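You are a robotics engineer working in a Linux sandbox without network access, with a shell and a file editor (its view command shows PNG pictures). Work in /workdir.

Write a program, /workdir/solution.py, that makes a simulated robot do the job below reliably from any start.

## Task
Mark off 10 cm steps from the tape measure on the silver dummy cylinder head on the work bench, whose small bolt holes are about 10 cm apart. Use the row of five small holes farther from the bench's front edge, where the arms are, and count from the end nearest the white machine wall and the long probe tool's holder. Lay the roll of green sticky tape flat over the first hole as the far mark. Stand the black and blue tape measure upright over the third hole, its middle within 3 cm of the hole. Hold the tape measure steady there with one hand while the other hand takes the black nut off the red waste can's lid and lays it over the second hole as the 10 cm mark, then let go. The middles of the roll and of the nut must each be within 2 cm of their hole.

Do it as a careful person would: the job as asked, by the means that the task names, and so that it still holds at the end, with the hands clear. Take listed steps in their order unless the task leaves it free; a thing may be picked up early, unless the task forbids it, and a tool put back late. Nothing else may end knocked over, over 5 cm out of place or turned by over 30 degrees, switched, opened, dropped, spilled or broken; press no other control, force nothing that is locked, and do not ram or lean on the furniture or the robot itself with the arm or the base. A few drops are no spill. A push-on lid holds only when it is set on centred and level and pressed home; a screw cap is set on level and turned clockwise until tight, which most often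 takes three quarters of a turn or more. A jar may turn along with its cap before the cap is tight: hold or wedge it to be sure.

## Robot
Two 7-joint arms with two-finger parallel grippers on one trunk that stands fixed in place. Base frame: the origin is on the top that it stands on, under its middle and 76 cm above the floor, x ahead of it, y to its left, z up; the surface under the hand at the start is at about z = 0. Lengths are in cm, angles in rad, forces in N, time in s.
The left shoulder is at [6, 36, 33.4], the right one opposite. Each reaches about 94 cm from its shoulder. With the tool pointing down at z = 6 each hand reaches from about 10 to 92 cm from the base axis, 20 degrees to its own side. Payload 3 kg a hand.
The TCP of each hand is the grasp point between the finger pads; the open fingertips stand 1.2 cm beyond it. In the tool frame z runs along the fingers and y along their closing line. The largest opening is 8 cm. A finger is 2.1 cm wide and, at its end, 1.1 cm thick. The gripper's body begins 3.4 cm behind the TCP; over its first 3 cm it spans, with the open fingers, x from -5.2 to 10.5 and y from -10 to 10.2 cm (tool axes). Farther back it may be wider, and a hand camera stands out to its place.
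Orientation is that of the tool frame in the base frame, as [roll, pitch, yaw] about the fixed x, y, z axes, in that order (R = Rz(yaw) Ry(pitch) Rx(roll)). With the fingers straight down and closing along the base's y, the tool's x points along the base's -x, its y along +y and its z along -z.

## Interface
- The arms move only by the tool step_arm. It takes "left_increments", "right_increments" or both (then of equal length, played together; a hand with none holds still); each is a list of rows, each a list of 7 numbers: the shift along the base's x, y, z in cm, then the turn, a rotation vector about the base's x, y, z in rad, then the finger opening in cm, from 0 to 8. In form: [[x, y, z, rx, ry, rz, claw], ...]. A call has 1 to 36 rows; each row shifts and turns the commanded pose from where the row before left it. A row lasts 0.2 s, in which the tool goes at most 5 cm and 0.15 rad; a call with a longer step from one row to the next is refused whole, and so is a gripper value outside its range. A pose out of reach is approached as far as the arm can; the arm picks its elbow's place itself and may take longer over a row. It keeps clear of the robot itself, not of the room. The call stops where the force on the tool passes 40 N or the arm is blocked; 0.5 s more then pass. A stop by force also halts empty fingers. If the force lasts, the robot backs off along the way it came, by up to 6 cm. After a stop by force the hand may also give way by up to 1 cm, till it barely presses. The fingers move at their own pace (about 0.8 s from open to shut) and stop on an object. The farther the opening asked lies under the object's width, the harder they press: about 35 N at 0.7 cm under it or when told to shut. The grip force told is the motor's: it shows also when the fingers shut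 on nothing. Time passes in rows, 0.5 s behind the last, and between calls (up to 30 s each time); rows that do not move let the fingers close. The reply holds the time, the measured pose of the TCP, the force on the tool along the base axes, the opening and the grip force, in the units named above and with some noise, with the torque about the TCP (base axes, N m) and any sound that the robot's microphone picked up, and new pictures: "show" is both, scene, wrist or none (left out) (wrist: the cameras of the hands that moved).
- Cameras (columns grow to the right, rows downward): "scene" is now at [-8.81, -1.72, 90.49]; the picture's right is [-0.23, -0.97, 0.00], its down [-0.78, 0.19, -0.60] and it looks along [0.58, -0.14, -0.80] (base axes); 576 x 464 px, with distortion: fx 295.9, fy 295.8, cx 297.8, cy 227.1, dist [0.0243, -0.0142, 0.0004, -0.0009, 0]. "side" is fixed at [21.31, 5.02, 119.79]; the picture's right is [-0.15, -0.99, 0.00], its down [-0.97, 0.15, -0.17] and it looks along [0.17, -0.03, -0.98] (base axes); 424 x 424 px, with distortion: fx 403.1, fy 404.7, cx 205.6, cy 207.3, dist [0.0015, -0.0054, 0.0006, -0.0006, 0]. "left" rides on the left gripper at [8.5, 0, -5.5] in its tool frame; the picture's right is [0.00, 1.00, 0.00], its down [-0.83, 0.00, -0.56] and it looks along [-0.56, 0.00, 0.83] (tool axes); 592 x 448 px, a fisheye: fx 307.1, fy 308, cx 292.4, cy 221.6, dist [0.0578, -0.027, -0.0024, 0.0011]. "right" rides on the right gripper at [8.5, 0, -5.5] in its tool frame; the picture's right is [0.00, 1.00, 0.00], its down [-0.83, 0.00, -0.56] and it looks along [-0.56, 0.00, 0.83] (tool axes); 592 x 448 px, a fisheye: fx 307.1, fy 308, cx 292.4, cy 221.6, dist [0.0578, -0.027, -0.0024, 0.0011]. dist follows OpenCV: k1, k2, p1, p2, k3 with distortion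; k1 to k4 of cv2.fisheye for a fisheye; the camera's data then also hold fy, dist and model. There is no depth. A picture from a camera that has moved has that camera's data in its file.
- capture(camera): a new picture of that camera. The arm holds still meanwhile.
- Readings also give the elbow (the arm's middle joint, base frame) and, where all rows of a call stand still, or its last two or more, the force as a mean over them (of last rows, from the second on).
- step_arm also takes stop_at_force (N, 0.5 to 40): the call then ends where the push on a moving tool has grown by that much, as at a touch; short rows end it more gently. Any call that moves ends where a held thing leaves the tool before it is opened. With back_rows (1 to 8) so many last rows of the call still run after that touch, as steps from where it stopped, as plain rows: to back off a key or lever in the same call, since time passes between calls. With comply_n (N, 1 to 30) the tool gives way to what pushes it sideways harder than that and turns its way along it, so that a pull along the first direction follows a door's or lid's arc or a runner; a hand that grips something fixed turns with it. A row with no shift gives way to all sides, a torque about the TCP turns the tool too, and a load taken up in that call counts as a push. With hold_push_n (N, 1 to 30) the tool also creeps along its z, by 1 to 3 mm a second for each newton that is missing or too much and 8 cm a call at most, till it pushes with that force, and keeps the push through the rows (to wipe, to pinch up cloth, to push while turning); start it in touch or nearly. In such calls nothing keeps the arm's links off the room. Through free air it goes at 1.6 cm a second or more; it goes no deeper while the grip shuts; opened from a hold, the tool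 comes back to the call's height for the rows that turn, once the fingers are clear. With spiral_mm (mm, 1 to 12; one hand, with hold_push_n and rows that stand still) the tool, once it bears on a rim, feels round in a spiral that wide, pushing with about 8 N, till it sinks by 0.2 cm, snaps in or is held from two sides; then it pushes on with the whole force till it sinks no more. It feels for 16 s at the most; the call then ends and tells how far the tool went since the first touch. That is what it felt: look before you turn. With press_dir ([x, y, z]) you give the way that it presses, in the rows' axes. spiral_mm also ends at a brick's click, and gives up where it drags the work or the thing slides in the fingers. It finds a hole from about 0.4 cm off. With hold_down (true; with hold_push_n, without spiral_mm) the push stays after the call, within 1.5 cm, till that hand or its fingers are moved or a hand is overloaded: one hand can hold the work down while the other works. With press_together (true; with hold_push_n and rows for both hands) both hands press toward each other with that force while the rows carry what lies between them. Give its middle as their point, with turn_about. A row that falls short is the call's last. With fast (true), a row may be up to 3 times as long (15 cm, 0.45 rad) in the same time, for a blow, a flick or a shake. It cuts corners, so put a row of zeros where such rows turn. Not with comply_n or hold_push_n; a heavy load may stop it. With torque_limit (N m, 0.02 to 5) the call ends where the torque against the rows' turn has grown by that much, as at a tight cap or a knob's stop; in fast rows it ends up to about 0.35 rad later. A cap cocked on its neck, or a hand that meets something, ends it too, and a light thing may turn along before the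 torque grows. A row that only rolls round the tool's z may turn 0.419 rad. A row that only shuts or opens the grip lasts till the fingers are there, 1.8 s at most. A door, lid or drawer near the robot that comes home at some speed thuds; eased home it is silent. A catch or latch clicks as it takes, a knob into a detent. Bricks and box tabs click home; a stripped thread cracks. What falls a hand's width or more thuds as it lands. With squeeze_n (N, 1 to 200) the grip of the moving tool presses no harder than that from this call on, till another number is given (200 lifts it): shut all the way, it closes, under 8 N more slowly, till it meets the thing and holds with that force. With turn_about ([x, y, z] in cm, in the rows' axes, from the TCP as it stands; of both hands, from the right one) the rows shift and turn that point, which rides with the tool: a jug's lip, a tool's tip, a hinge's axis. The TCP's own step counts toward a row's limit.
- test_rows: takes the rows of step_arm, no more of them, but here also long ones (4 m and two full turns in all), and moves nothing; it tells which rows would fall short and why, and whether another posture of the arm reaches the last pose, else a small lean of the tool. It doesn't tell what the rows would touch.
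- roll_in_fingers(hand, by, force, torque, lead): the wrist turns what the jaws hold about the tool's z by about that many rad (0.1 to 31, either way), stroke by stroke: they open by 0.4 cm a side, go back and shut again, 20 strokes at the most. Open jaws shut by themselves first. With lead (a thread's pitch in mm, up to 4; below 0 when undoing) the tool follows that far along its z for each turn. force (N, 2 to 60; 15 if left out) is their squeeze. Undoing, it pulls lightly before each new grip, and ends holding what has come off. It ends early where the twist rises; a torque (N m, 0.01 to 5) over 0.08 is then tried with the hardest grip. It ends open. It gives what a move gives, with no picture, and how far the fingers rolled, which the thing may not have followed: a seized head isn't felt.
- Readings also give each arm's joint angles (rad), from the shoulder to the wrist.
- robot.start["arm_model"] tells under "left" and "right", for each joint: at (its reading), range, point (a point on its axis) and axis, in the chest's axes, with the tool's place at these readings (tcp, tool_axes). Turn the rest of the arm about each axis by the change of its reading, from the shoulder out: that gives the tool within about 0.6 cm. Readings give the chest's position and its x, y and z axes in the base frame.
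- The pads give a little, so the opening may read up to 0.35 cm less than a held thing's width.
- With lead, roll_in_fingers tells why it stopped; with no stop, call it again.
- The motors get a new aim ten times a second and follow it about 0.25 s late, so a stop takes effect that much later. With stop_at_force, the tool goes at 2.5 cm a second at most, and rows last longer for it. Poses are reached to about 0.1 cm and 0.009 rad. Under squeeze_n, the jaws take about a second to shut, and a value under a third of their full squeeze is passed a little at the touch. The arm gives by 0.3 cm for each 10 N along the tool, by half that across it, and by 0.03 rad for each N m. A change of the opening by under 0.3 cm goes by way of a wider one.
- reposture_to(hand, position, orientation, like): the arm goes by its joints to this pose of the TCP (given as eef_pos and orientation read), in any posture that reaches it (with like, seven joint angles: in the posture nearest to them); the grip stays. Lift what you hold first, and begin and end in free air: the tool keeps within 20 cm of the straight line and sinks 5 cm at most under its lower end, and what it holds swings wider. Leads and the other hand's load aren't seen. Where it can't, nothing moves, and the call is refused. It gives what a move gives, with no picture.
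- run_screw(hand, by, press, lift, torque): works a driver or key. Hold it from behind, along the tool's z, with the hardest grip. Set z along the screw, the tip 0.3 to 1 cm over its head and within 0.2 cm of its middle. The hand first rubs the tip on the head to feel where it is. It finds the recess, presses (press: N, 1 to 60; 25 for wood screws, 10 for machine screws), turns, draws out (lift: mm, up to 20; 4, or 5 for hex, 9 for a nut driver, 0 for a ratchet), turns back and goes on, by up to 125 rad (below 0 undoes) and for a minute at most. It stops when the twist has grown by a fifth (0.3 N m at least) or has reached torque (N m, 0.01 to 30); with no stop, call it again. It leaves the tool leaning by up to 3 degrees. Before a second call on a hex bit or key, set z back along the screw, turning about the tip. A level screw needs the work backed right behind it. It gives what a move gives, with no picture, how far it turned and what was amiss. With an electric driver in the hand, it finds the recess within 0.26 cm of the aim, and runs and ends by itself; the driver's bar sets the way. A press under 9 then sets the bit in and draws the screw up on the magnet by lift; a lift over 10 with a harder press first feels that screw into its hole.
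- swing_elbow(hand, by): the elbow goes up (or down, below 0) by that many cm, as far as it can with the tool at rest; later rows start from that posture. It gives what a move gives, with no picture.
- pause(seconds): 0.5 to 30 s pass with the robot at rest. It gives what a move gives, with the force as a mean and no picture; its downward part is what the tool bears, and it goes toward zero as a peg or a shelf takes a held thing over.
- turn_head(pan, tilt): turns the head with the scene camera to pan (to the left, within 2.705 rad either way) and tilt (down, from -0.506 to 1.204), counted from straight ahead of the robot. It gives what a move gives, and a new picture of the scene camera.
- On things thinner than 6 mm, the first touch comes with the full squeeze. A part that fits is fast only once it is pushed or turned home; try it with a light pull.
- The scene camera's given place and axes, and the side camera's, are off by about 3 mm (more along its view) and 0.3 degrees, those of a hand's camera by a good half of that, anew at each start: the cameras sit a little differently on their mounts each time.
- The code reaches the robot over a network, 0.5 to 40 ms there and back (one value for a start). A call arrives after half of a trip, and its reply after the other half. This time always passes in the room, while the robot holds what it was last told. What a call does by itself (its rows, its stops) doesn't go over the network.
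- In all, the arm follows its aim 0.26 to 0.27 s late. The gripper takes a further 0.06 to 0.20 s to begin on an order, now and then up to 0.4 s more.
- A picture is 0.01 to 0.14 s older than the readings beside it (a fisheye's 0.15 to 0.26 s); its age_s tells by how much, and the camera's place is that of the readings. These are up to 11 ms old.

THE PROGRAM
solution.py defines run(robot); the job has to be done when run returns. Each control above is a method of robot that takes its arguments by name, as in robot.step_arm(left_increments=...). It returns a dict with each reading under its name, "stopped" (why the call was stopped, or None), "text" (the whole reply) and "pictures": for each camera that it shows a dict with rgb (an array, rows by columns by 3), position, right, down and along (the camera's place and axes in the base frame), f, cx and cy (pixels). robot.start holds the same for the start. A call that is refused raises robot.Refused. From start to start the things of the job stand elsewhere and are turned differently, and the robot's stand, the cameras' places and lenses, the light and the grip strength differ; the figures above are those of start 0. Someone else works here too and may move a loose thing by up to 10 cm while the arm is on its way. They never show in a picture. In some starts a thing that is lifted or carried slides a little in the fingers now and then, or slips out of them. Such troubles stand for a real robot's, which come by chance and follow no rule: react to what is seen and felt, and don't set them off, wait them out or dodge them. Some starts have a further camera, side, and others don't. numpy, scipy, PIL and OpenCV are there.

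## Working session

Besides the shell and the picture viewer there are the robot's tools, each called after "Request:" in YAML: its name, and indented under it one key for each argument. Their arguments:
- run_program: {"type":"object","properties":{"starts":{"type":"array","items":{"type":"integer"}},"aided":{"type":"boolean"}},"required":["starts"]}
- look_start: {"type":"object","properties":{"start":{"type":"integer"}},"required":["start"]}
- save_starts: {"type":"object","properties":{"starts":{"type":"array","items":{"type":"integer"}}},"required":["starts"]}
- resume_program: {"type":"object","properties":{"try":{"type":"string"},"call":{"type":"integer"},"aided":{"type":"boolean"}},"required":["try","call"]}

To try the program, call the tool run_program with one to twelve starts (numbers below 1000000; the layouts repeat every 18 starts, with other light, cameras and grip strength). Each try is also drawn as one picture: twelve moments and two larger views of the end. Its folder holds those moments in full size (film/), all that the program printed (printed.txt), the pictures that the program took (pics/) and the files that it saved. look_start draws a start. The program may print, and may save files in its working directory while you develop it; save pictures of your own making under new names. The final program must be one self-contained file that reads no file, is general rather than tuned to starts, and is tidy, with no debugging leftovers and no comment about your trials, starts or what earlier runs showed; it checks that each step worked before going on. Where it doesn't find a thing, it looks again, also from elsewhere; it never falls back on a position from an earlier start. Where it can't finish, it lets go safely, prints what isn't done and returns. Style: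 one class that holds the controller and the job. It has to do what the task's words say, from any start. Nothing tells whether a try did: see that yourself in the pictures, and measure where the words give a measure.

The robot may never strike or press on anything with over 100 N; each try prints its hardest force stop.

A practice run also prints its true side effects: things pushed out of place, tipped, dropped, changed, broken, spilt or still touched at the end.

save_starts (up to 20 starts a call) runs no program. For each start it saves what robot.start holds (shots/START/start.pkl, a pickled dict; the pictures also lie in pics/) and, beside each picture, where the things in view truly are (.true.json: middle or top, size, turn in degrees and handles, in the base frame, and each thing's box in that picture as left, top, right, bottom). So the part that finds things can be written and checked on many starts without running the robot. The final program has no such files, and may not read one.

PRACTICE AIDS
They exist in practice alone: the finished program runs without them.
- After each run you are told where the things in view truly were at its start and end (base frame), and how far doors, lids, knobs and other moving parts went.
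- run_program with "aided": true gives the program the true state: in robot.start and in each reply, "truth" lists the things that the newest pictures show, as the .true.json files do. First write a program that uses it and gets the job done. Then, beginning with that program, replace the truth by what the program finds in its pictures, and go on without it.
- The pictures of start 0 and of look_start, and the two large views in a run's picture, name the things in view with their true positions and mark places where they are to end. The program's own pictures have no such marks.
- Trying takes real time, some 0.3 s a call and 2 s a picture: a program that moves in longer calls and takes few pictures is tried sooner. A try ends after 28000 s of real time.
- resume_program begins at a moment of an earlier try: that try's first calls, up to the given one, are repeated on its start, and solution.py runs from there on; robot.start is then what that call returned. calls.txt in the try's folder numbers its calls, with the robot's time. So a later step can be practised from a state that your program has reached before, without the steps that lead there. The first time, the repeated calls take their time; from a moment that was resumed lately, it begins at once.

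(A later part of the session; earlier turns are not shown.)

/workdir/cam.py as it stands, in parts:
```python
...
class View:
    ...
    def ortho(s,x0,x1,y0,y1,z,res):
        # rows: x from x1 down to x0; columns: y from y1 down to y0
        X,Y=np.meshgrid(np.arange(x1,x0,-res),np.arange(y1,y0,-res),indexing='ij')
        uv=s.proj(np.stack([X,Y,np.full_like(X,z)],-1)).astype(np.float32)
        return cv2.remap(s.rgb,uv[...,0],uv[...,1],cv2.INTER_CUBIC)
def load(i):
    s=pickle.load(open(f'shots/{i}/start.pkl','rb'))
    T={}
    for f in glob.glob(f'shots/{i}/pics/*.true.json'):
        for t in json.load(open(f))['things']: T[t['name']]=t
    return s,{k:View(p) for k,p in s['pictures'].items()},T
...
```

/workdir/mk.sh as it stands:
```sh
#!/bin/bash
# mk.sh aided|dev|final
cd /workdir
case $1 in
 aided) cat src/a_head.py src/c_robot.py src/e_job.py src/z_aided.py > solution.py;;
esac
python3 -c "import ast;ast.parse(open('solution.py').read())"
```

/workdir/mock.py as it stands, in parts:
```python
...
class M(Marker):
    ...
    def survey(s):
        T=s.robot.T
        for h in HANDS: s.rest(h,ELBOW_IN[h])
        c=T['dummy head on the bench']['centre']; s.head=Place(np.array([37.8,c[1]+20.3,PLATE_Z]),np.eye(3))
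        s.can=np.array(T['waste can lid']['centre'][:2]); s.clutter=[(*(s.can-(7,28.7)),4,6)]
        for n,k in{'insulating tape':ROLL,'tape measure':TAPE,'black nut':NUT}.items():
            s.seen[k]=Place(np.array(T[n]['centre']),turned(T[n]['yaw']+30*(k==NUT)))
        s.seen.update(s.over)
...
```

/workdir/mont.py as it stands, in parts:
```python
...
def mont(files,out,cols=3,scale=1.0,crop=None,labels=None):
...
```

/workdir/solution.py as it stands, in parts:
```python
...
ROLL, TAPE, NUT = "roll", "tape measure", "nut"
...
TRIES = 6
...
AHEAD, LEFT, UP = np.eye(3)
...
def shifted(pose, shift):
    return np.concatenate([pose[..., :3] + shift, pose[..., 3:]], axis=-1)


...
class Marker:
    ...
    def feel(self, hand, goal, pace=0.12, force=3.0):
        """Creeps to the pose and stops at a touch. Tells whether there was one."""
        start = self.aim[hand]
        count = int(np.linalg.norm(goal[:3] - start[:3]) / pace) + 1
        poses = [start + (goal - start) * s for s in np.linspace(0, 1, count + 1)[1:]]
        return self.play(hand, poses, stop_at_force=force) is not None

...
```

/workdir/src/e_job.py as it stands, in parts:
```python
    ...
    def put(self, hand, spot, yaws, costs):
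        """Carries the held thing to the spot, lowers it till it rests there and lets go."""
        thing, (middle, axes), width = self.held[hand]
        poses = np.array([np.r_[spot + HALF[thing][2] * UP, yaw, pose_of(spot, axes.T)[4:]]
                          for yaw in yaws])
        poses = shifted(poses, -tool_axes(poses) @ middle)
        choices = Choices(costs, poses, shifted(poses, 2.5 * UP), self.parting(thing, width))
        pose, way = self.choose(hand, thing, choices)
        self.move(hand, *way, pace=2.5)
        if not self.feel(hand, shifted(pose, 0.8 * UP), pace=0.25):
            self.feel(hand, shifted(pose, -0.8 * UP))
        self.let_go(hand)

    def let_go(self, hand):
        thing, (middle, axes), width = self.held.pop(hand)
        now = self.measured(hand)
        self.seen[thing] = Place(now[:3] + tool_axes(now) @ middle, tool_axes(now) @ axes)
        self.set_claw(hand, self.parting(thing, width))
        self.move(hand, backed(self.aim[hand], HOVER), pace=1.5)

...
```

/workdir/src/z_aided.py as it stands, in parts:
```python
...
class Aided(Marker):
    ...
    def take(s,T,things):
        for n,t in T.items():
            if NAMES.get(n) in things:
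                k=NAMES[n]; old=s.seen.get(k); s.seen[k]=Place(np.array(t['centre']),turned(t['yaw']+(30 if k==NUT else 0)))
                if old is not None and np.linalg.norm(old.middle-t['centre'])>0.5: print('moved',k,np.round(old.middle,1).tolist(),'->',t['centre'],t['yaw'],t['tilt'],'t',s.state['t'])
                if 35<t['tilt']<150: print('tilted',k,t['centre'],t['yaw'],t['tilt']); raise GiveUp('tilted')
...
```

View /workdir/runs/007_start1/film.png

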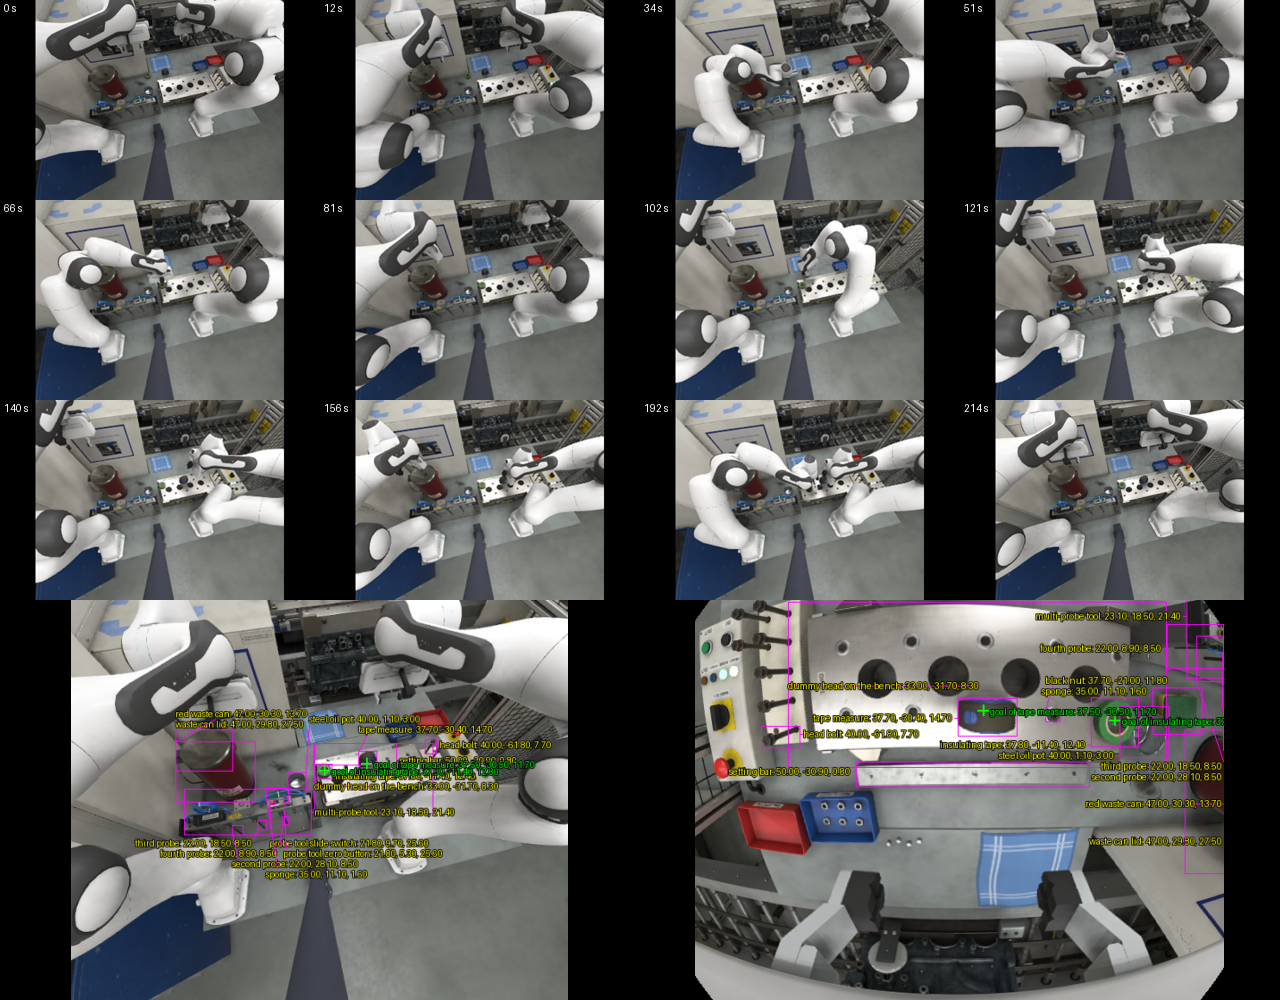

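```bash
cd /workdir && cut -c1-260 runs/007_start0/log.txt
```

```text
  t3.5 left [41.0, 15.99, 42.97, 0.06, -9.8, 0.2] w7.98 g0.1 F[-0.7, 0.6, 0.5] M[0.02, 0.02, 0.01] q [0.3, -0.4, 0.1, 2.2, 0.1, 1.5, 0.4]  []
  t9.1 right [40.92, -33.99, 41.99, -0.24, -9.8, 0.2] w8.0 g0.0 F[0.2, 0.1, -0.1] M[0.0, 0.01, -0.04] q [0.0, -0.6, 0.0, 2.4, 0.0, 1.5, 0.0]  []
   truth 1 left insulating tape ([46.1, 14.3, 1.0], -45.0, 0) [6.2, 6.2, 1.9] [0.0, 1.9] t 10.1
   truth 1 left tape measure ([55.8, -15.9, 3.3], -90.0, 1) [7.2, 3.2, 6.7] [0.0, 6.7] t 10.1
   truth 1 left black nut ([46.1, 31.4, 26.4], -65.0, 0) [1.9, 1.6, 0.8] [26.0, 26.8] t 10.1
  t17.2 left [42.0, 27.0, 54.97, -0.01, -10.08, 0.2] w7.98 g0.1 F[-0.1, 0.2, 0.1] M[0.01, 0.0, -0.01] q [-0.5, -0.5, 0.5, 1.9, 0.2, 1.9, -0.0]  []
 choose right roll [46.1, 14.3, 1.55, 100.0, 0.0, 0.0] [[42.0, -22.0, 34.0, 25.0, -7.0, 0.0], [44.0, -10.0, 26.0, 50.0, -5.0, 0.0], [45.0, 2.0, 18.0, 75.0, -2.0, 0.0], [46.0, 14.0, 11.0, 100.0, 0.0, 0.0]]
  t26.2 right [46.23, 14.38, 10.5, 100.02, 0.11, -0.03] w8.0 g0.1 F[0.3, 0.3, 0.5] M[0.02, -0.04, 0.02] q [0.4, 0.7, 0.5, 1.8, -0.4, 0.8, -0.6]  []
  t27.2 right [46.23, 14.38, 10.51, 100.02, 0.11, -0.03] w8.0 g0.1 F[-0.5, 0.4, -0.6] M[0.0, 0.03, 0.01] q [0.4, 0.7, 0.5, 1.8, -0.4, 0.8, -0.6]  []
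  t29.7 right [46.22, 14.32, 4.08, 100.02, 0.11, -0.03] w8.0 g0.1 F[-0.4, 0.0, -0.1] M[-0.02, 0.0, -0.01] q [0.5, 0.8, 0.5, 1.8, -0.5, 0.7, -0.5]  []
  t30.7 right [46.21, 14.32, 4.09, 100.02, 0.11, -0.03] w8.0 g0.1 F[0.4, 0.9, 0.2] M[-0.01, 0.0, 0.01] q [0.5, 0.8, 0.5, 1.8, -0.5, 0.7, -0.5]  []
  t33.4 right [46.2, 14.32, 1.51, 100.02, 0.11, -0.03] w8.0 g0.0 F[0.4, -0.2, 0.4] M[-0.01, 0.0, 0.01] q [0.5, 0.8, 0.4, 1.8, -0.5, 0.6, -0.5]  []
  t35.0 right [46.2, 14.33, 1.53, 100.02, 0.11, 0.09] w6.08 g34.3 F[0.4, 0.6, -0.9] M[-0.01, 0.0, -0.02] q [0.5, 0.8, 0.4, 1.8, -0.5, 0.6, -0.5]  []
  t36.9 right [46.15, 14.34, 4.03, 100.02, 0.11, -0.03] w6.08 g35.0 F[0.1, 0.0, -0.3] M[0.0, 0.02, -0.02] q [0.5, 0.8, 0.4, 1.8, -0.5, 0.7, -0.5]  []
 choose right roll [37.69, -11.39, 12.88, 150.0, 0.11, 0.09] [[46.0, 14.0, 19.0, 100.0, 0.0, 0.0], [42.0, 1.0, 19.0, 125.0, 0.0, 0.0], [38.0, -11.0, 19.0, 150.0, 0.0, 0.0], [38.0, -11.0, 15.0, 150.0, 0.0, 0.0]]
  t45.8 right [37.81, -11.38, 15.37, 149.69, 0.29, 0.09] w6.08 g35.1 F[0.8, -0.6, -0.7] M[0.03, 0.0, 0.01] q [0.0, -0.1, 0.7, 2.7, 0.1, 0.5, -2.1]  []
  t47.7 right [37.8, -11.38, 13.67, 149.69, 0.29, 0.21] w6.08 g33.9 F[-0.5, 0.4, -0.2] M[-0.02, 0.03, 0.01] q [0.0, -0.0, 0.7, 2.7, 0.1, 0.5, -2.0]  []
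  t50.1 right [37.82, -11.36, 12.93, 149.69, 0.29, 0.09] w6.08 g34.5 F[0.1, 0.6, 0.2] M[-0.01, 0.02, -0.03] q [-0.0, -0.0, 0.7, 2.7, 0.0, 0.4, -2.0] stopped in row 9 (right hand): the force on the tool changed by as much as was asked; the commanded pose now li
  t51.4 right [37.82, -11.36, 12.92, 149.69, 0.29, 0.09] w8.0 g0.0 F[0.9, -0.4, -0.2] M[0.02, -0.01, -0.04] q [-0.0, -0.0, 0.7, 2.7, 0.0, 0.4, -2.0]  []
  t54.5 right [37.85, -11.42, 21.89, 150.21, 0.17, -0.03] w8.0 g0.0 F[0.5, 0.4, 0.2] M[-0.02, 0.0, 0.0] q [0.1, -0.3, 0.6, 2.7, 0.3, 0.7, -2.2]  []
   truth 5 right insulating tape ([37.8, -11.4, 12.4], 4.0, 0) [6.2, 6.2, 1.9] [11.4, 13.3] t 54.5
 choose right tape measure [55.8, -15.9, 4.8, 90.0, 0.0, 0.0] [[42.0, -13.0, 20.0, 135.0, 0.0, 0.0], [47.0, -14.0, 18.0, 120.0, 0.0, 0.0], [51.0, -15.0, 16.0, 105.0, 0.0, 0.0], [56.0, -16.0, 14.0, 90.0, 0.0, 0.0]]
  t58.8 right [37.86, -11.42, 21.89, 150.21, 0.17, -0.03] w6.96 g0.1 F[0.2, 0.0, 0.2] M[0.03, -0.03, -0.05] q [0.1, -0.3, 0.6, 2.7, 0.3, 0.7, -2.2]  []
  t63.7 right [55.79, -16.0, 13.81, 90.39, -0.34, 0.21] w6.96 g0.1 F[0.3, -0.4, 0.1] M[0.03, -0.03, -0.02] q [-0.1, 0.3, 0.5, 2.3, -0.2, 0.6, -1.0]  []
  t64.7 right [55.79, -16.01, 13.82, 90.39, -0.34, 0.21] w6.96 g0.1 F[-0.1, 0.9, 0.5] M[0.0, -0.01, 0.0] q [-0.1, 0.3, 0.5, 2.3, -0.2, 0.6, -1.0]  []
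  t67.0 right [55.75, -15.98, 8.84, 90.39, -0.34, 0.21] w6.96 g0.1 F[0.7, -0.1, -0.1] M[-0.01, -0.01, -0.02] q [-0.0, 0.4, 0.4, 2.3, -0.3, 0.5, -1.0]  []
  t68.0 right [55.75, -15.98, 8.85, 90.39, -0.34, 0.21] w6.96 g0.0 F[0.2, 0.7, 1.0] M[0.0, 0.0, -0.02] q [-0.0, 0.4, 0.4, 2.3, -0.3, 0.5, -1.0]  []
  t71.9 right [55.81, -15.88, 4.73, 90.5, -0.4, 0.21] w6.96 g0.0 F[0.3, 0.8, 0.0] M[-0.03, -0.03, 0.04] q [0.0, 0.5, 0.3, 2.2, -0.4, 0.5, -0.9]  []
  t73.8 right [55.82, -15.89, 4.74, 90.39, -0.4, 0.09] w3.17 g35.2 F[-0.9, -0.6, -0.3] M[-0.03, -0.05, -0.05] q [0.0, 0.5, 0.3, 2.2, -0.4, 0.5, -0.9]  []
  t75.8 right [55.78, -15.99, 7.23, 90.39, -0.4, 0.21] w3.17 g34.8 F[-0.5, -0.4, -2.6] M[0.02, 0.04, 0.03] q [-0.0, 0.5, 0.4, 2.2, -0.4, 0.5, -0.9]  []
 choose right tape measure [37.7, -30.49, 16.14, 90.0, -0.4, 0.09] [[59.0, -16.0, 10.0, 90.0, 0.0, 0.0], [50.0, -23.0, 19.0, 90.0, -0.0, 0.0], [38.0, -30.0, 19.0, 90.0, -0.0, 0.0], [38.0, -30.0, 19.0, 90.0, -0.0, 0.0]]
  t84.8 right [37.76, -30.5, 18.57, 90.39, -0.69, 0.21] w3.17 g34.5 F[-0.6, 0.2, -3.8] M[0.0, -0.01, 0.01] q [-0.1, -0.5, 0.4, 2.9, 0.2, 0.6, -1.6]  []
  t86.7 right [37.72, -30.5, 16.91, 90.39, -0.69, 0.09] w3.17 g34.7 F[-0.1, 0.2, -3.5] M[-0.02, 0.0, 0.01] q [-0.1, -0.4, 0.4, 3.0, 0.2, 0.6, -1.6]  []
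  t88.2 right [37.7, -30.49, 16.68, 90.39, -0.69, 0.21] w3.17 g35.0 F[-0.4, -0.1, -2.7] M[-0.02, -0.01, 0.01] q [-0.1, -0.4, 0.4, 3.0, 0.2, 0.6, -1.6] stopped in row 5 (right hand): the force on the tool changed by as much as was asked; the commanded pose now 
  t89.7 right [37.7, -30.49, 16.67, 90.39, -0.69, 0.21] w6.19 g0.3 F[0.2, -0.2, -0.5] M[0.02, -0.03, 0.01] q [-0.1, -0.4, 0.4, 3.0, 0.2, 0.6, -1.6]  []
  t92.8 right [37.75, -30.4, 25.65, 90.39, -0.69, 0.21] w6.19 g0.1 F[-0.1, -0.3, -0.4] M[0.04, 0.01, -0.01] q [-0.1, -0.6, 0.3, 2.9, 0.2, 0.9, -1.6]  []
   truth 8 right tape measure ([37.7, -30.5, 14.7], -89.0, 1) [7.2, 3.2, 6.7] [11.4, 18.1] t 92.8
  t99.8 right [41.0, -34.06, 42.06, -0.2, -9.68, -0.02] w6.19 g0.0 F[0.6, 0.2, -0.2] M[0.01, 0.0, -0.02] q [-0.6, -0.6, 0.5, 2.3, 0.3, 1.6, -0.2]  []
  t101.2 right [41.0, -34.06, 42.06, -0.2, -9.68, -0.02] w7.97 g0.1 F[-0.3, 0.5, 0.4] M[0.03, -0.02, 0.02] q [-0.6, -0.6, 0.5, 2.3, 0.3, 1.6, -0.2]  []
 choose right tape measure [37.71, -31.3, 16.2, 91.0, 18.0, 0.0] [[40.0, -34.0, 38.0, 23.0, -3.0, 0.0], [39.0, -34.0, 33.0, 45.0, 4.0, 0.0], [39.0, -34.0, 29.0, 68.0, 11.0, 0.0], [38.0, -34.0, 25.0, 91.0, 18.0, 0.0]]
  t105.3 right [41.0, -34.08, 42.07, -0.22, -9.68, 0.09] w5.97 g0.1 F[-0.5, 0.5, 0.2] M[0.03, 0.02, 0.0] q [0.4, -0.6, -0.3, 2.3, -0.1, 1.5, 0.2]  []
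  t111.8 right [37.69, -33.97, 24.77, 90.81, 17.88, -0.3] w5.97 g0.1 F[-0.8, 0.0, -0.4] M[0.03, 0.0, -0.02] q [0.7, -0.9, -0.9, 2.9, -0.4, 0.9, -1.3]  []
  t112.7 right [37.69, -33.97, 24.77, 90.73, 17.93, -0.2] w5.97 g0.0 F[0.2, -0.5, 0.6] M[0.03, 0.02, 0.0] q [0.7, -0.9, -0.9, 2.9, -0.4, 0.9, -1.3]  []
  t114.9 right [37.72, -32.54, 20.02, 90.73, 17.82, -0.2] w5.97 g0.1 F[-0.7, -0.5, -0.2] M[-0.01, 0.01, 0.01] q [0.8, -0.8, -1.0, 2.9, -0.5, 0.7, -1.3]  []
  t115.8 right [37.72, -32.54, 20.03, 90.73, 17.93, -0.2] w5.97 g0.0 F[-0.2, 0.5, -0.7] M[0.04, 0.01, 0.03] q [0.8, -0.8, -1.0, 2.9, -0.5, 0.7, -1.3]  []
  t119.8 right [37.77, -31.39, 16.3, 90.69, 17.93, -0.3] w5.97 g0.0 F[0.2, -0.1, -0.2] M[0.01, 0.01, 0.01] q [0.9, -0.6, -1.1, 3.0, -0.5, 0.6, -1.3]  []
  t121.3 right [37.76, -31.39, 16.29, 90.81, 17.93, -0.3] w3.15 g35.5 F[1.1, 0.0, 0.0] M[-0.02, -0.05, 0.0] q [0.9, -0.6, -1.1, 3.0, -0.5, 0.6, -1.3]  []
 choose left nut [45.72, 31.66, 27.56, -35.0, 8.0, 0.0] [[43.0, 28.0, 50.0, -9.0, -6.0, 0.0], [43.0, 30.0, 46.0, -18.0, -1.0, 0.0], [44.0, 31.0, 41.0, -26.0, 4.0, 0.0], [45.0, 32.0, 36.0, -35.0, 8.0, 0.0]]
  t123.8 left [42.0, 26.99, 54.97, -0.01, -10.08, 0.2] w3.03 g0.0 F[-0.2, -0.1, 0.0] M[0.02, 0.01, -0.02] q [-0.5, -0.5, 0.5, 1.9, 0.2, 1.9, -0.0]  []
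  t127.9 left [44.67, 32.35, 36.41, -35.07, 8.08, 0.2] w3.03 g0.0 F[-0.1, 0.1, -0.4] M[-0.04, -0.02, 0.02] q [-0.3, -0.6, 0.3, 2.6, 0.3, 1.1, -0.8]  []
  t128.9 left [44.67, 32.35, 36.41, -35.07, 8.08, 0.2] w3.03 g0.1 F[0.1, 0.2, 0.3] M[0.0, 0.03, -0.01] q [-0.3, -0.6, 0.3, 2.6, 0.3, 1.1, -0.8]  []
   truth 11 left tape measure ([37.8, -30.5, 14.8], -89.0, 0) [7.2, 3.2, 6.7] [11.4, 18.1] t 128.9
  t131.4 left [45.5, 31.79, 30.05, -35.07, 8.08, 0.2] w3.03 g0.1 F[0.4, 0.1, -0.7] M[-0.02, 0.02, -0.02] q [-0.3, -0.5, 0.4, 2.7, 0.4, 0.9, -0.8]  []
  t132.4 left [45.5, 31.79, 30.05, -35.07, 8.08, 0.2] w3.03 g0.0 F[0.4, 1.2, -0.1] M[0.02, 0.0, 0.0] q [-0.3, -0.5, 0.4, 2.7, 0.4, 0.9, -0.8]  []
  t134.3 left [45.69, 31.69, 28.57, -35.07, 8.08, 0.2] w3.03 g0.1 F[0.5, -0.1, 0.5] M[0.02, -0.02, 0.01] q [-0.3, -0.5, 0.4, 2.7, 0.4, 0.8, -0.8]  []
  t138.2 left [45.77, 31.65, 27.5, -35.09, 8.08, 0.09] w3.03 g0.1 F[-1.4, 0.6, 0.4] M[-0.01, 0.0, -0.03] q [-0.3, -0.5, 0.4, 2.7, 0.4, 0.8, -0.8] stopped in row 17 (left hand): the force on the tool changed by as much as was asked; the commanded pose now lies 
  t139.6 left [45.77, 31.65, 27.5, -35.09, 8.08, 0.09] w2.09 g0.1 F[0.8, 0.5, 1.4] M[0.01, -0.01, 0.01] q [-0.3, -0.5, 0.4, 2.7, 0.4, 0.8, -0.8]  []
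  t141.2 left [45.74, 31.66, 27.35, -35.09, 8.08, 0.09] w2.08 g0.1 F[-0.8, -0.6, 0.7] M[-0.01, 0.01, 0.02] q [-0.3, -0.5, 0.4, 2.7, 0.4, 0.8, -0.8] stopped in row 6 (left hand): the force on the tool changed by as much as was asked; the commanded pose now lies
  t142.6 left [45.74, 31.66, 27.35, -35.09, 8.08, 0.09] w2.08 g0.1 F[0.6, 0.1, 0.7] M[0.0, -0.01, 0.04] q [-0.3, -0.5, 0.4, 2.7, 0.4, 0.8, -0.8]  []
  t143.9 left [45.71, 31.66, 27.43, -35.09, 8.08, 0.09] w1.79 g35.1 F[0.1, -0.4, 0.4] M[-0.02, -0.03, 0.02] q [-0.3, -0.5, 0.4, 2.7, 0.4, 0.8, -0.8]  []
  t145.8 left [45.44, 31.81, 29.81, -35.09, 8.08, 0.09] w1.79 g35.5 F[0.9, -0.6, 1.6] M[-0.02, -0.01, -0.01] q [-0.3, -0.5, 0.4, 2.7, 0.4, 0.9, -0.8]  []
 choose left nut [37.7, -20.48, 12.83, -90.0, 8.08, 0.09] [[45.0, 32.0, 34.0, -35.0, 8.0, 0.0], [42.0, 6.0, 34.0, -63.0, 8.0, 0.0], [38.0, -20.0, 34.0, -90.0, 8.0, 0.0], [38.0, -20.0, 15.0, -90.0, 8.0, 0.0]]
  t157.9 left [37.7, -20.55, 15.32, -89.8, 7.73, 0.09] w1.55 g35.1 F[-0.3, 0.2, -0.2] M[0.01, 0.02, 0.04] q [0.4, 0.6, 0.7, 1.9, -0.5, 0.7, -0.2]  []
  t159.9 left [37.68, -20.6, 13.57, -89.8, 7.73, 0.09] w1.55 g35.2 F[0.0, 0.6, -0.3] M[-0.01, 0.01, -0.02] q [0.4, 0.7, 0.7, 1.9, -0.6, 0.7, -0.2]  []
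  t162.2 left [37.69, -20.53, 12.92, -89.8, 7.73, 0.09] w1.55 g35.3 F[-0.1, 0.4, -0.1] M[0.01, 0.01, -0.03] q [0.4, 0.7, 0.7, 1.9, -0.6, 0.7, -0.2] stopped in row 9 (left hand): the force on the tool changed by as much as was asked; the commanded pose now lies
  t163.8 left [37.69, -20.53, 12.91, -89.8, 7.73, 0.09] w3.37 g0.1 F[0.2, 0.5, 0.6] M[0.02, 0.01, -0.04] q [0.4, 0.7, 0.7, 1.9, -0.6, 0.7, -0.2]  []
  t166.9 left [37.72, -19.27, 21.8, -89.8, 7.73, 0.09] w3.37 g0.1 F[0.2, 0.4, 0.0] M[0.02, 0.0, -0.01] q [0.3, 0.5, 0.8, 1.9, -0.4, 0.8, -0.3]  []
   truth 13 left black nut ([37.7, -21.0, 11.8], -91.0, 0) [1.9, 1.6, 0.8] [11.4, 12.2] t 166.9
  t173.8 left [41.13, 15.9, 43.0, -0.03, -9.91, -0.03] w3.37 g0.0 F[-0.3, -0.2, 0.3] M[-0.02, 0.0, 0.01] q [-0.2, -0.5, 0.5, 2.2, 0.3, 1.5, 0.3]  []
  t175.4 right [37.77, -31.39, 16.29, 90.81, 17.93, -0.3] w6.2 g0.2 F[-0.4, 0.3, -0.2] M[0.0, -0.01, -0.01] q [0.9, -0.6, -1.1, 3.0, -0.5, 0.6, -1.3]  []
  t178.3 right [37.82, -34.16, 24.79, 90.81, 17.93, -0.3] w6.2 g0.1 F[0.1, -0.3, 0.4] M[0.03, 0.01, 0.02] q [0.7, -0.9, -0.9, 2.9, -0.4, 0.9, -1.3]  []
  t185.3 right [41.07, -34.19, 42.12, -0.02, -10.31, -0.37] w6.2 g0.0 F[-0.4, 0.5, -0.3] M[-0.02, 0.01, 0.02] q [0.4, -0.6, -0.3, 2.3, -0.1, 1.5, 0.2]  []
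```

```bash
cd /workdir && cat > t14.py <<'E'
import pickle,cv2,numpy as np,sys
from cam import *; from mont import mont
ims=[];L=[]
for f in sys.argv[1:]:
    d=pickle.load(open(f,'rb')); v=View(d['pic']); t=d['truth']['black nut']; c=t['centre']
    o=v.ortho(c[0]-2.5,c[0]+2.5,c[1]-2.5,c[1]+2.5,c[2]+0.4,0.0125)[...,::-1]; o=np.ascontiguousarray((255*(o/255.)**0.6).astype(np.uint8))
    a=np.radians(t['yaw']+60*np.arange(7)); P=np.c_[200-np.sin(a)*0.92/0.0125,200-np.cos(a)*0.92/0.0125].astype(np.int32)
    for p in P: cv2.circle(o,tuple(map(int,p)),3,(0,255,255),-1)
    ims.append(o); L.append(f"{f[-11:-4]} {t['yaw']}")
mont(ims,'v/a.png',3,labels=L)
E
python3 t14.py runs/007_start0/snap01[123].pkl runs/007_start1/snap01[123].pkl; grep -n "left" runs/007_start1/log.txt | tail -22 | cut -c1-150
```

```text
49: choose left nut [47.72, 28.76, 27.56, -35.0, 8.0, 0.0] [[43.0, 28.0, 50.0, -9.0, -6.0, 0.0], [44.0, 28.0, 46.0, -18.0, -1.0, 0.0], [46.0, 29.0, 41
50:  t152.0 left [42.03, 27.01, 54.92, 0.25, -10.08, 0.09] w2.97 g0.1 F[0.2, -0.2, 0.0] M[-0.01, -0.02, 0.0] q [-0.4, -0.5, 0.4, 1.9, 0.2, 1.9, 0.0]  
51:  t156.2 left [46.66, 29.46, 36.48, -34.54, 7.74, 0.32] w2.97 g0.1 F[0.1, 0.5, 0.6] M[0.01, 0.04, 0.01] q [-0.2, -0.5, 0.3, 2.5, 0.3, 1.0, -0.7]  [
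52:  t157.1 left [46.66, 29.46, 36.48, -34.54, 7.74, 0.32] w2.97 g0.1 F[-0.8, 0.7, -1.0] M[0.03, 0.0, -0.02] q [-0.2, -0.5, 0.3, 2.5, 0.3, 1.0, -0.7] 
53:   truth 11 left tape measure ([37.7, -30.4, 14.7], -90.0, 0) [7.2, 3.2, 6.7] [11.4, 18.1] t 157.1
54:  t159.7 left [47.37, 29.0, 30.02, -34.54, 7.74, 0.32] w2.97 g0.0 F[-0.3, 0.4, -0.3] M[-0.04, -0.01, -0.03] q [-0.2, -0.4, 0.4, 2.6, 0.3, 0.8, -0.7
55:  t160.7 left [47.37, 29.0, 30.02, -34.54, 7.74, 0.32] w2.97 g0.0 F[-0.5, 0.2, -0.2] M[-0.02, -0.02, 0.0] q [-0.2, -0.4, 0.4, 2.6, 0.3, 0.8, -0.7] 
56:  t162.6 left [47.74, 28.74, 28.55, -34.54, 7.74, 0.32] w2.97 g0.0 F[0.5, 0.6, -1.2] M[-0.02, 0.02, -0.03] q [-0.2, -0.4, 0.4, 2.6, 0.3, 0.8, -0.7]
57:  t166.5 left [47.71, 28.74, 27.49, -34.57, 7.79, 0.09] w2.97 g0.0 F[-0.4, 0.1, 0.1] M[-0.01, -0.02, -0.01] q [-0.2, -0.4, 0.4, 2.6, 0.3, 0.8, -0.7
58:  t167.8 left [47.7, 28.74, 27.48, -34.57, 7.79, 0.09] w2.08 g0.1 F[-0.2, -1.3, 0.7] M[-0.01, -0.01, 0.0] q [-0.2, -0.4, 0.4, 2.6, 0.3, 0.8, -0.7] 
59:  t169.8 left [47.73, 28.73, 27.34, -34.59, 7.79, -0.03] w2.08 g0.0 F[-0.3, 0.5, 1.5] M[-0.02, 0.0, -0.02] q [-0.2, -0.4, 0.4, 2.6, 0.3, 0.8, -0.7]
60:  t171.2 left [47.7, 28.75, 27.36, -34.57, 7.79, 0.09] w2.08 g0.1 F[-0.1, -0.8, -0.4] M[-0.01, -0.02, 0.01] q [-0.2, -0.4, 0.4, 2.6, 0.3, 0.8, -0.7
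61:  t172.5 left [47.7, 28.75, 27.35, -34.57, 7.79, 0.09] w1.79 g27.0 F[0.4, 0.6, 0.7] M[0.04, 0.01, -0.01] q [-0.2, -0.4, 0.4, 2.6, 0.3, 0.8, -0.7]  
62:  t174.4 left [47.42, 29.04, 29.85, -34.57, 7.79, 0.09] w1.79 g26.7 F[0.6, -0.4, 0.1] M[-0.02, 0.01, -0.01] q [-0.2, -0.4, 0.4, 2.6, 0.3, 0.8, -0.7
63: choose left nut [37.7, -20.48, 12.75, -90.0, 7.79, 0.09] [[47.0, 29.0, 34.0, -35.0, 8.0, -0.0], [43.0, 4.0, 34.0, -62.0, 8.0, 0.0], [38.0, -20.0, 
64:  t186.6 left [37.65, -20.47, 15.21, -90.21, 7.79, 0.03] w1.79 g26.9 F[-0.7, -0.9, -0.5] M[-0.01, -0.01, 0.01] q [0.4, 0.6, 0.7, 1.9, -0.5, 0.7, -0
65:  t188.5 left [37.67, -20.47, 13.55, -90.2, 7.79, 0.15] w1.79 g27.1 F[0.2, 0.4, 0.5] M[0.0, 0.02, -0.04] q [0.4, 0.6, 0.7, 1.9, -0.5, 0.6, -0.2]  [
66:  t191.1 left [37.72, -20.52, 12.75, -90.2, 7.79, 0.15] w1.79 g27.4 F[0.2, 0.3, -0.3] M[-0.02, -0.02, -0.02] q [0.4, 0.6, 0.6, 1.9, -0.5, 0.6, -0.2
67:  t192.4 left [37.73, -20.52, 12.75, -90.21, 7.79, 0.03] w3.39 g0.0 F[-0.1, 0.4, -0.2] M[0.01, -0.01, 0.02] q [0.4, 0.6, 0.6, 1.9, -0.5, 0.6, -0.2]
68:  t195.5 left [37.64, -19.29, 21.69, -90.2, 7.79, 0.15] w3.39 g0.0 F[-0.4, 0.5, -0.4] M[0.01, 0.02, -0.04] q [0.3, 0.5, 0.8, 1.9, -0.4, 0.8, -0.3] 
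69:   truth 13 left black nut ([37.7, -21.0, 11.8], -121.0, 0) [1.9, 1.6, 0.8] [11.4, 12.2] t 195.5
70:  t202.5 left [41.01, 16.06, 43.04, 0.11, -9.8, -0.09] w3.39 g0.0 F[0.0, 0.3, 0.2] M[-0.01, 0.01, 0.02] q [-0.1, -0.4, 0.5, 2.2, 0.3, 1.5, 0.3]  []
```

View /workdir/v/a.png

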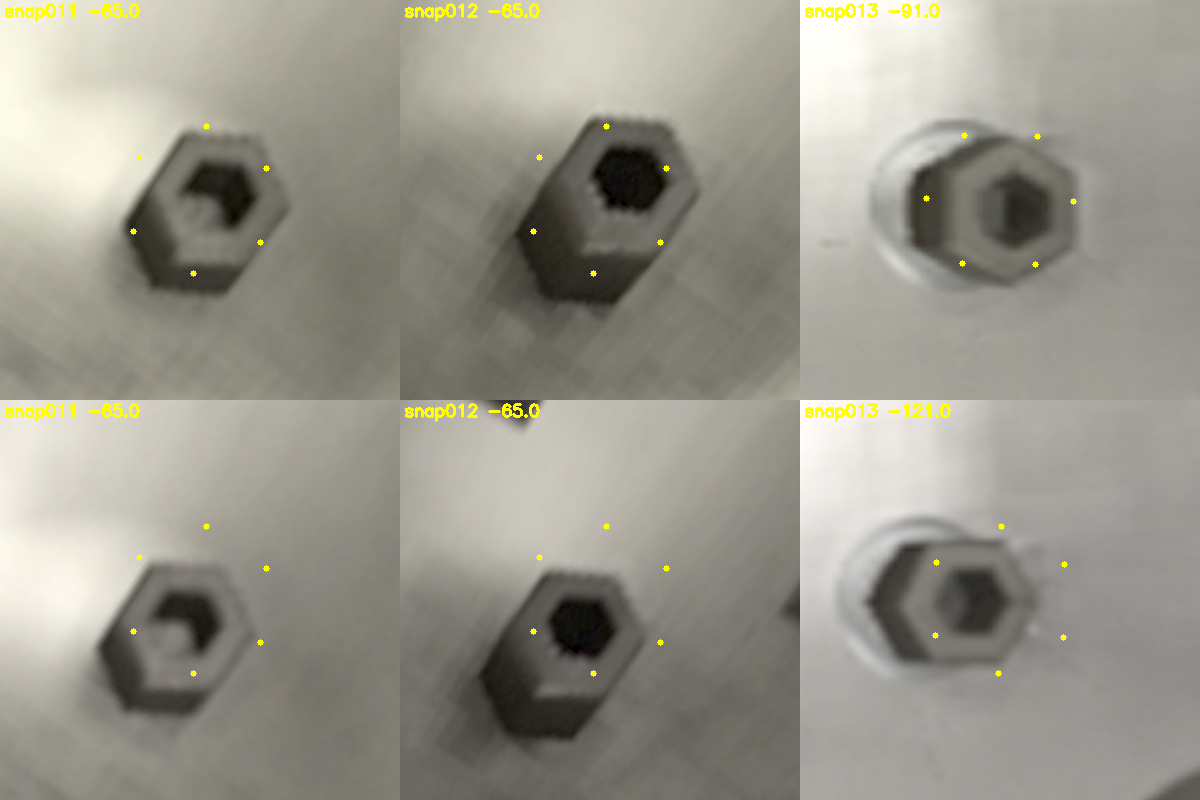

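```bash
cd /workdir && python3 - <<'E'
s=open('/workdir/src/e_job.py').read()
s=s.replace('''        if not self.feel(hand, shifted(pose, 0.8 * UP), pace=0.25):
            self.feel(hand, shifted(pose, -0.8 * UP))
        self.let_go(hand)
''','''        self.feel(hand, shifted(pose, 0.8 * UP), pace=0.25)
        for _ in range(TRIES):
            before = self.aim[hand][2]
            if not self.feel(hand, shifted(pose, -0.8 * UP), pace=0.1) or before - self.aim[hand][2] < 0.1:
                break
        self.let_go(hand)
''')
open('/workdir/src/e_job.py','w').write(s)
s=open('/workdir/src/z_aided.py').read()
s=s.replace("t['yaw']+(30 if k==NUT else 0)","t['yaw']")
s=s.replace("if old is not None and np.linalg.norm(old.middle-t['centre'])>0.5","if old is not None and np.linalg.norm(old.middle-t['centre'])>0.3")
open('/workdir/src/z_aided.py','w').write(s)
s=open('/workdir/mock.py').read()
s=s.replace("+30*(k==NUT)","")
open('/workdir/mock.py','w').write(s)
E
./mk.sh aided
```

```text
(no output)
```

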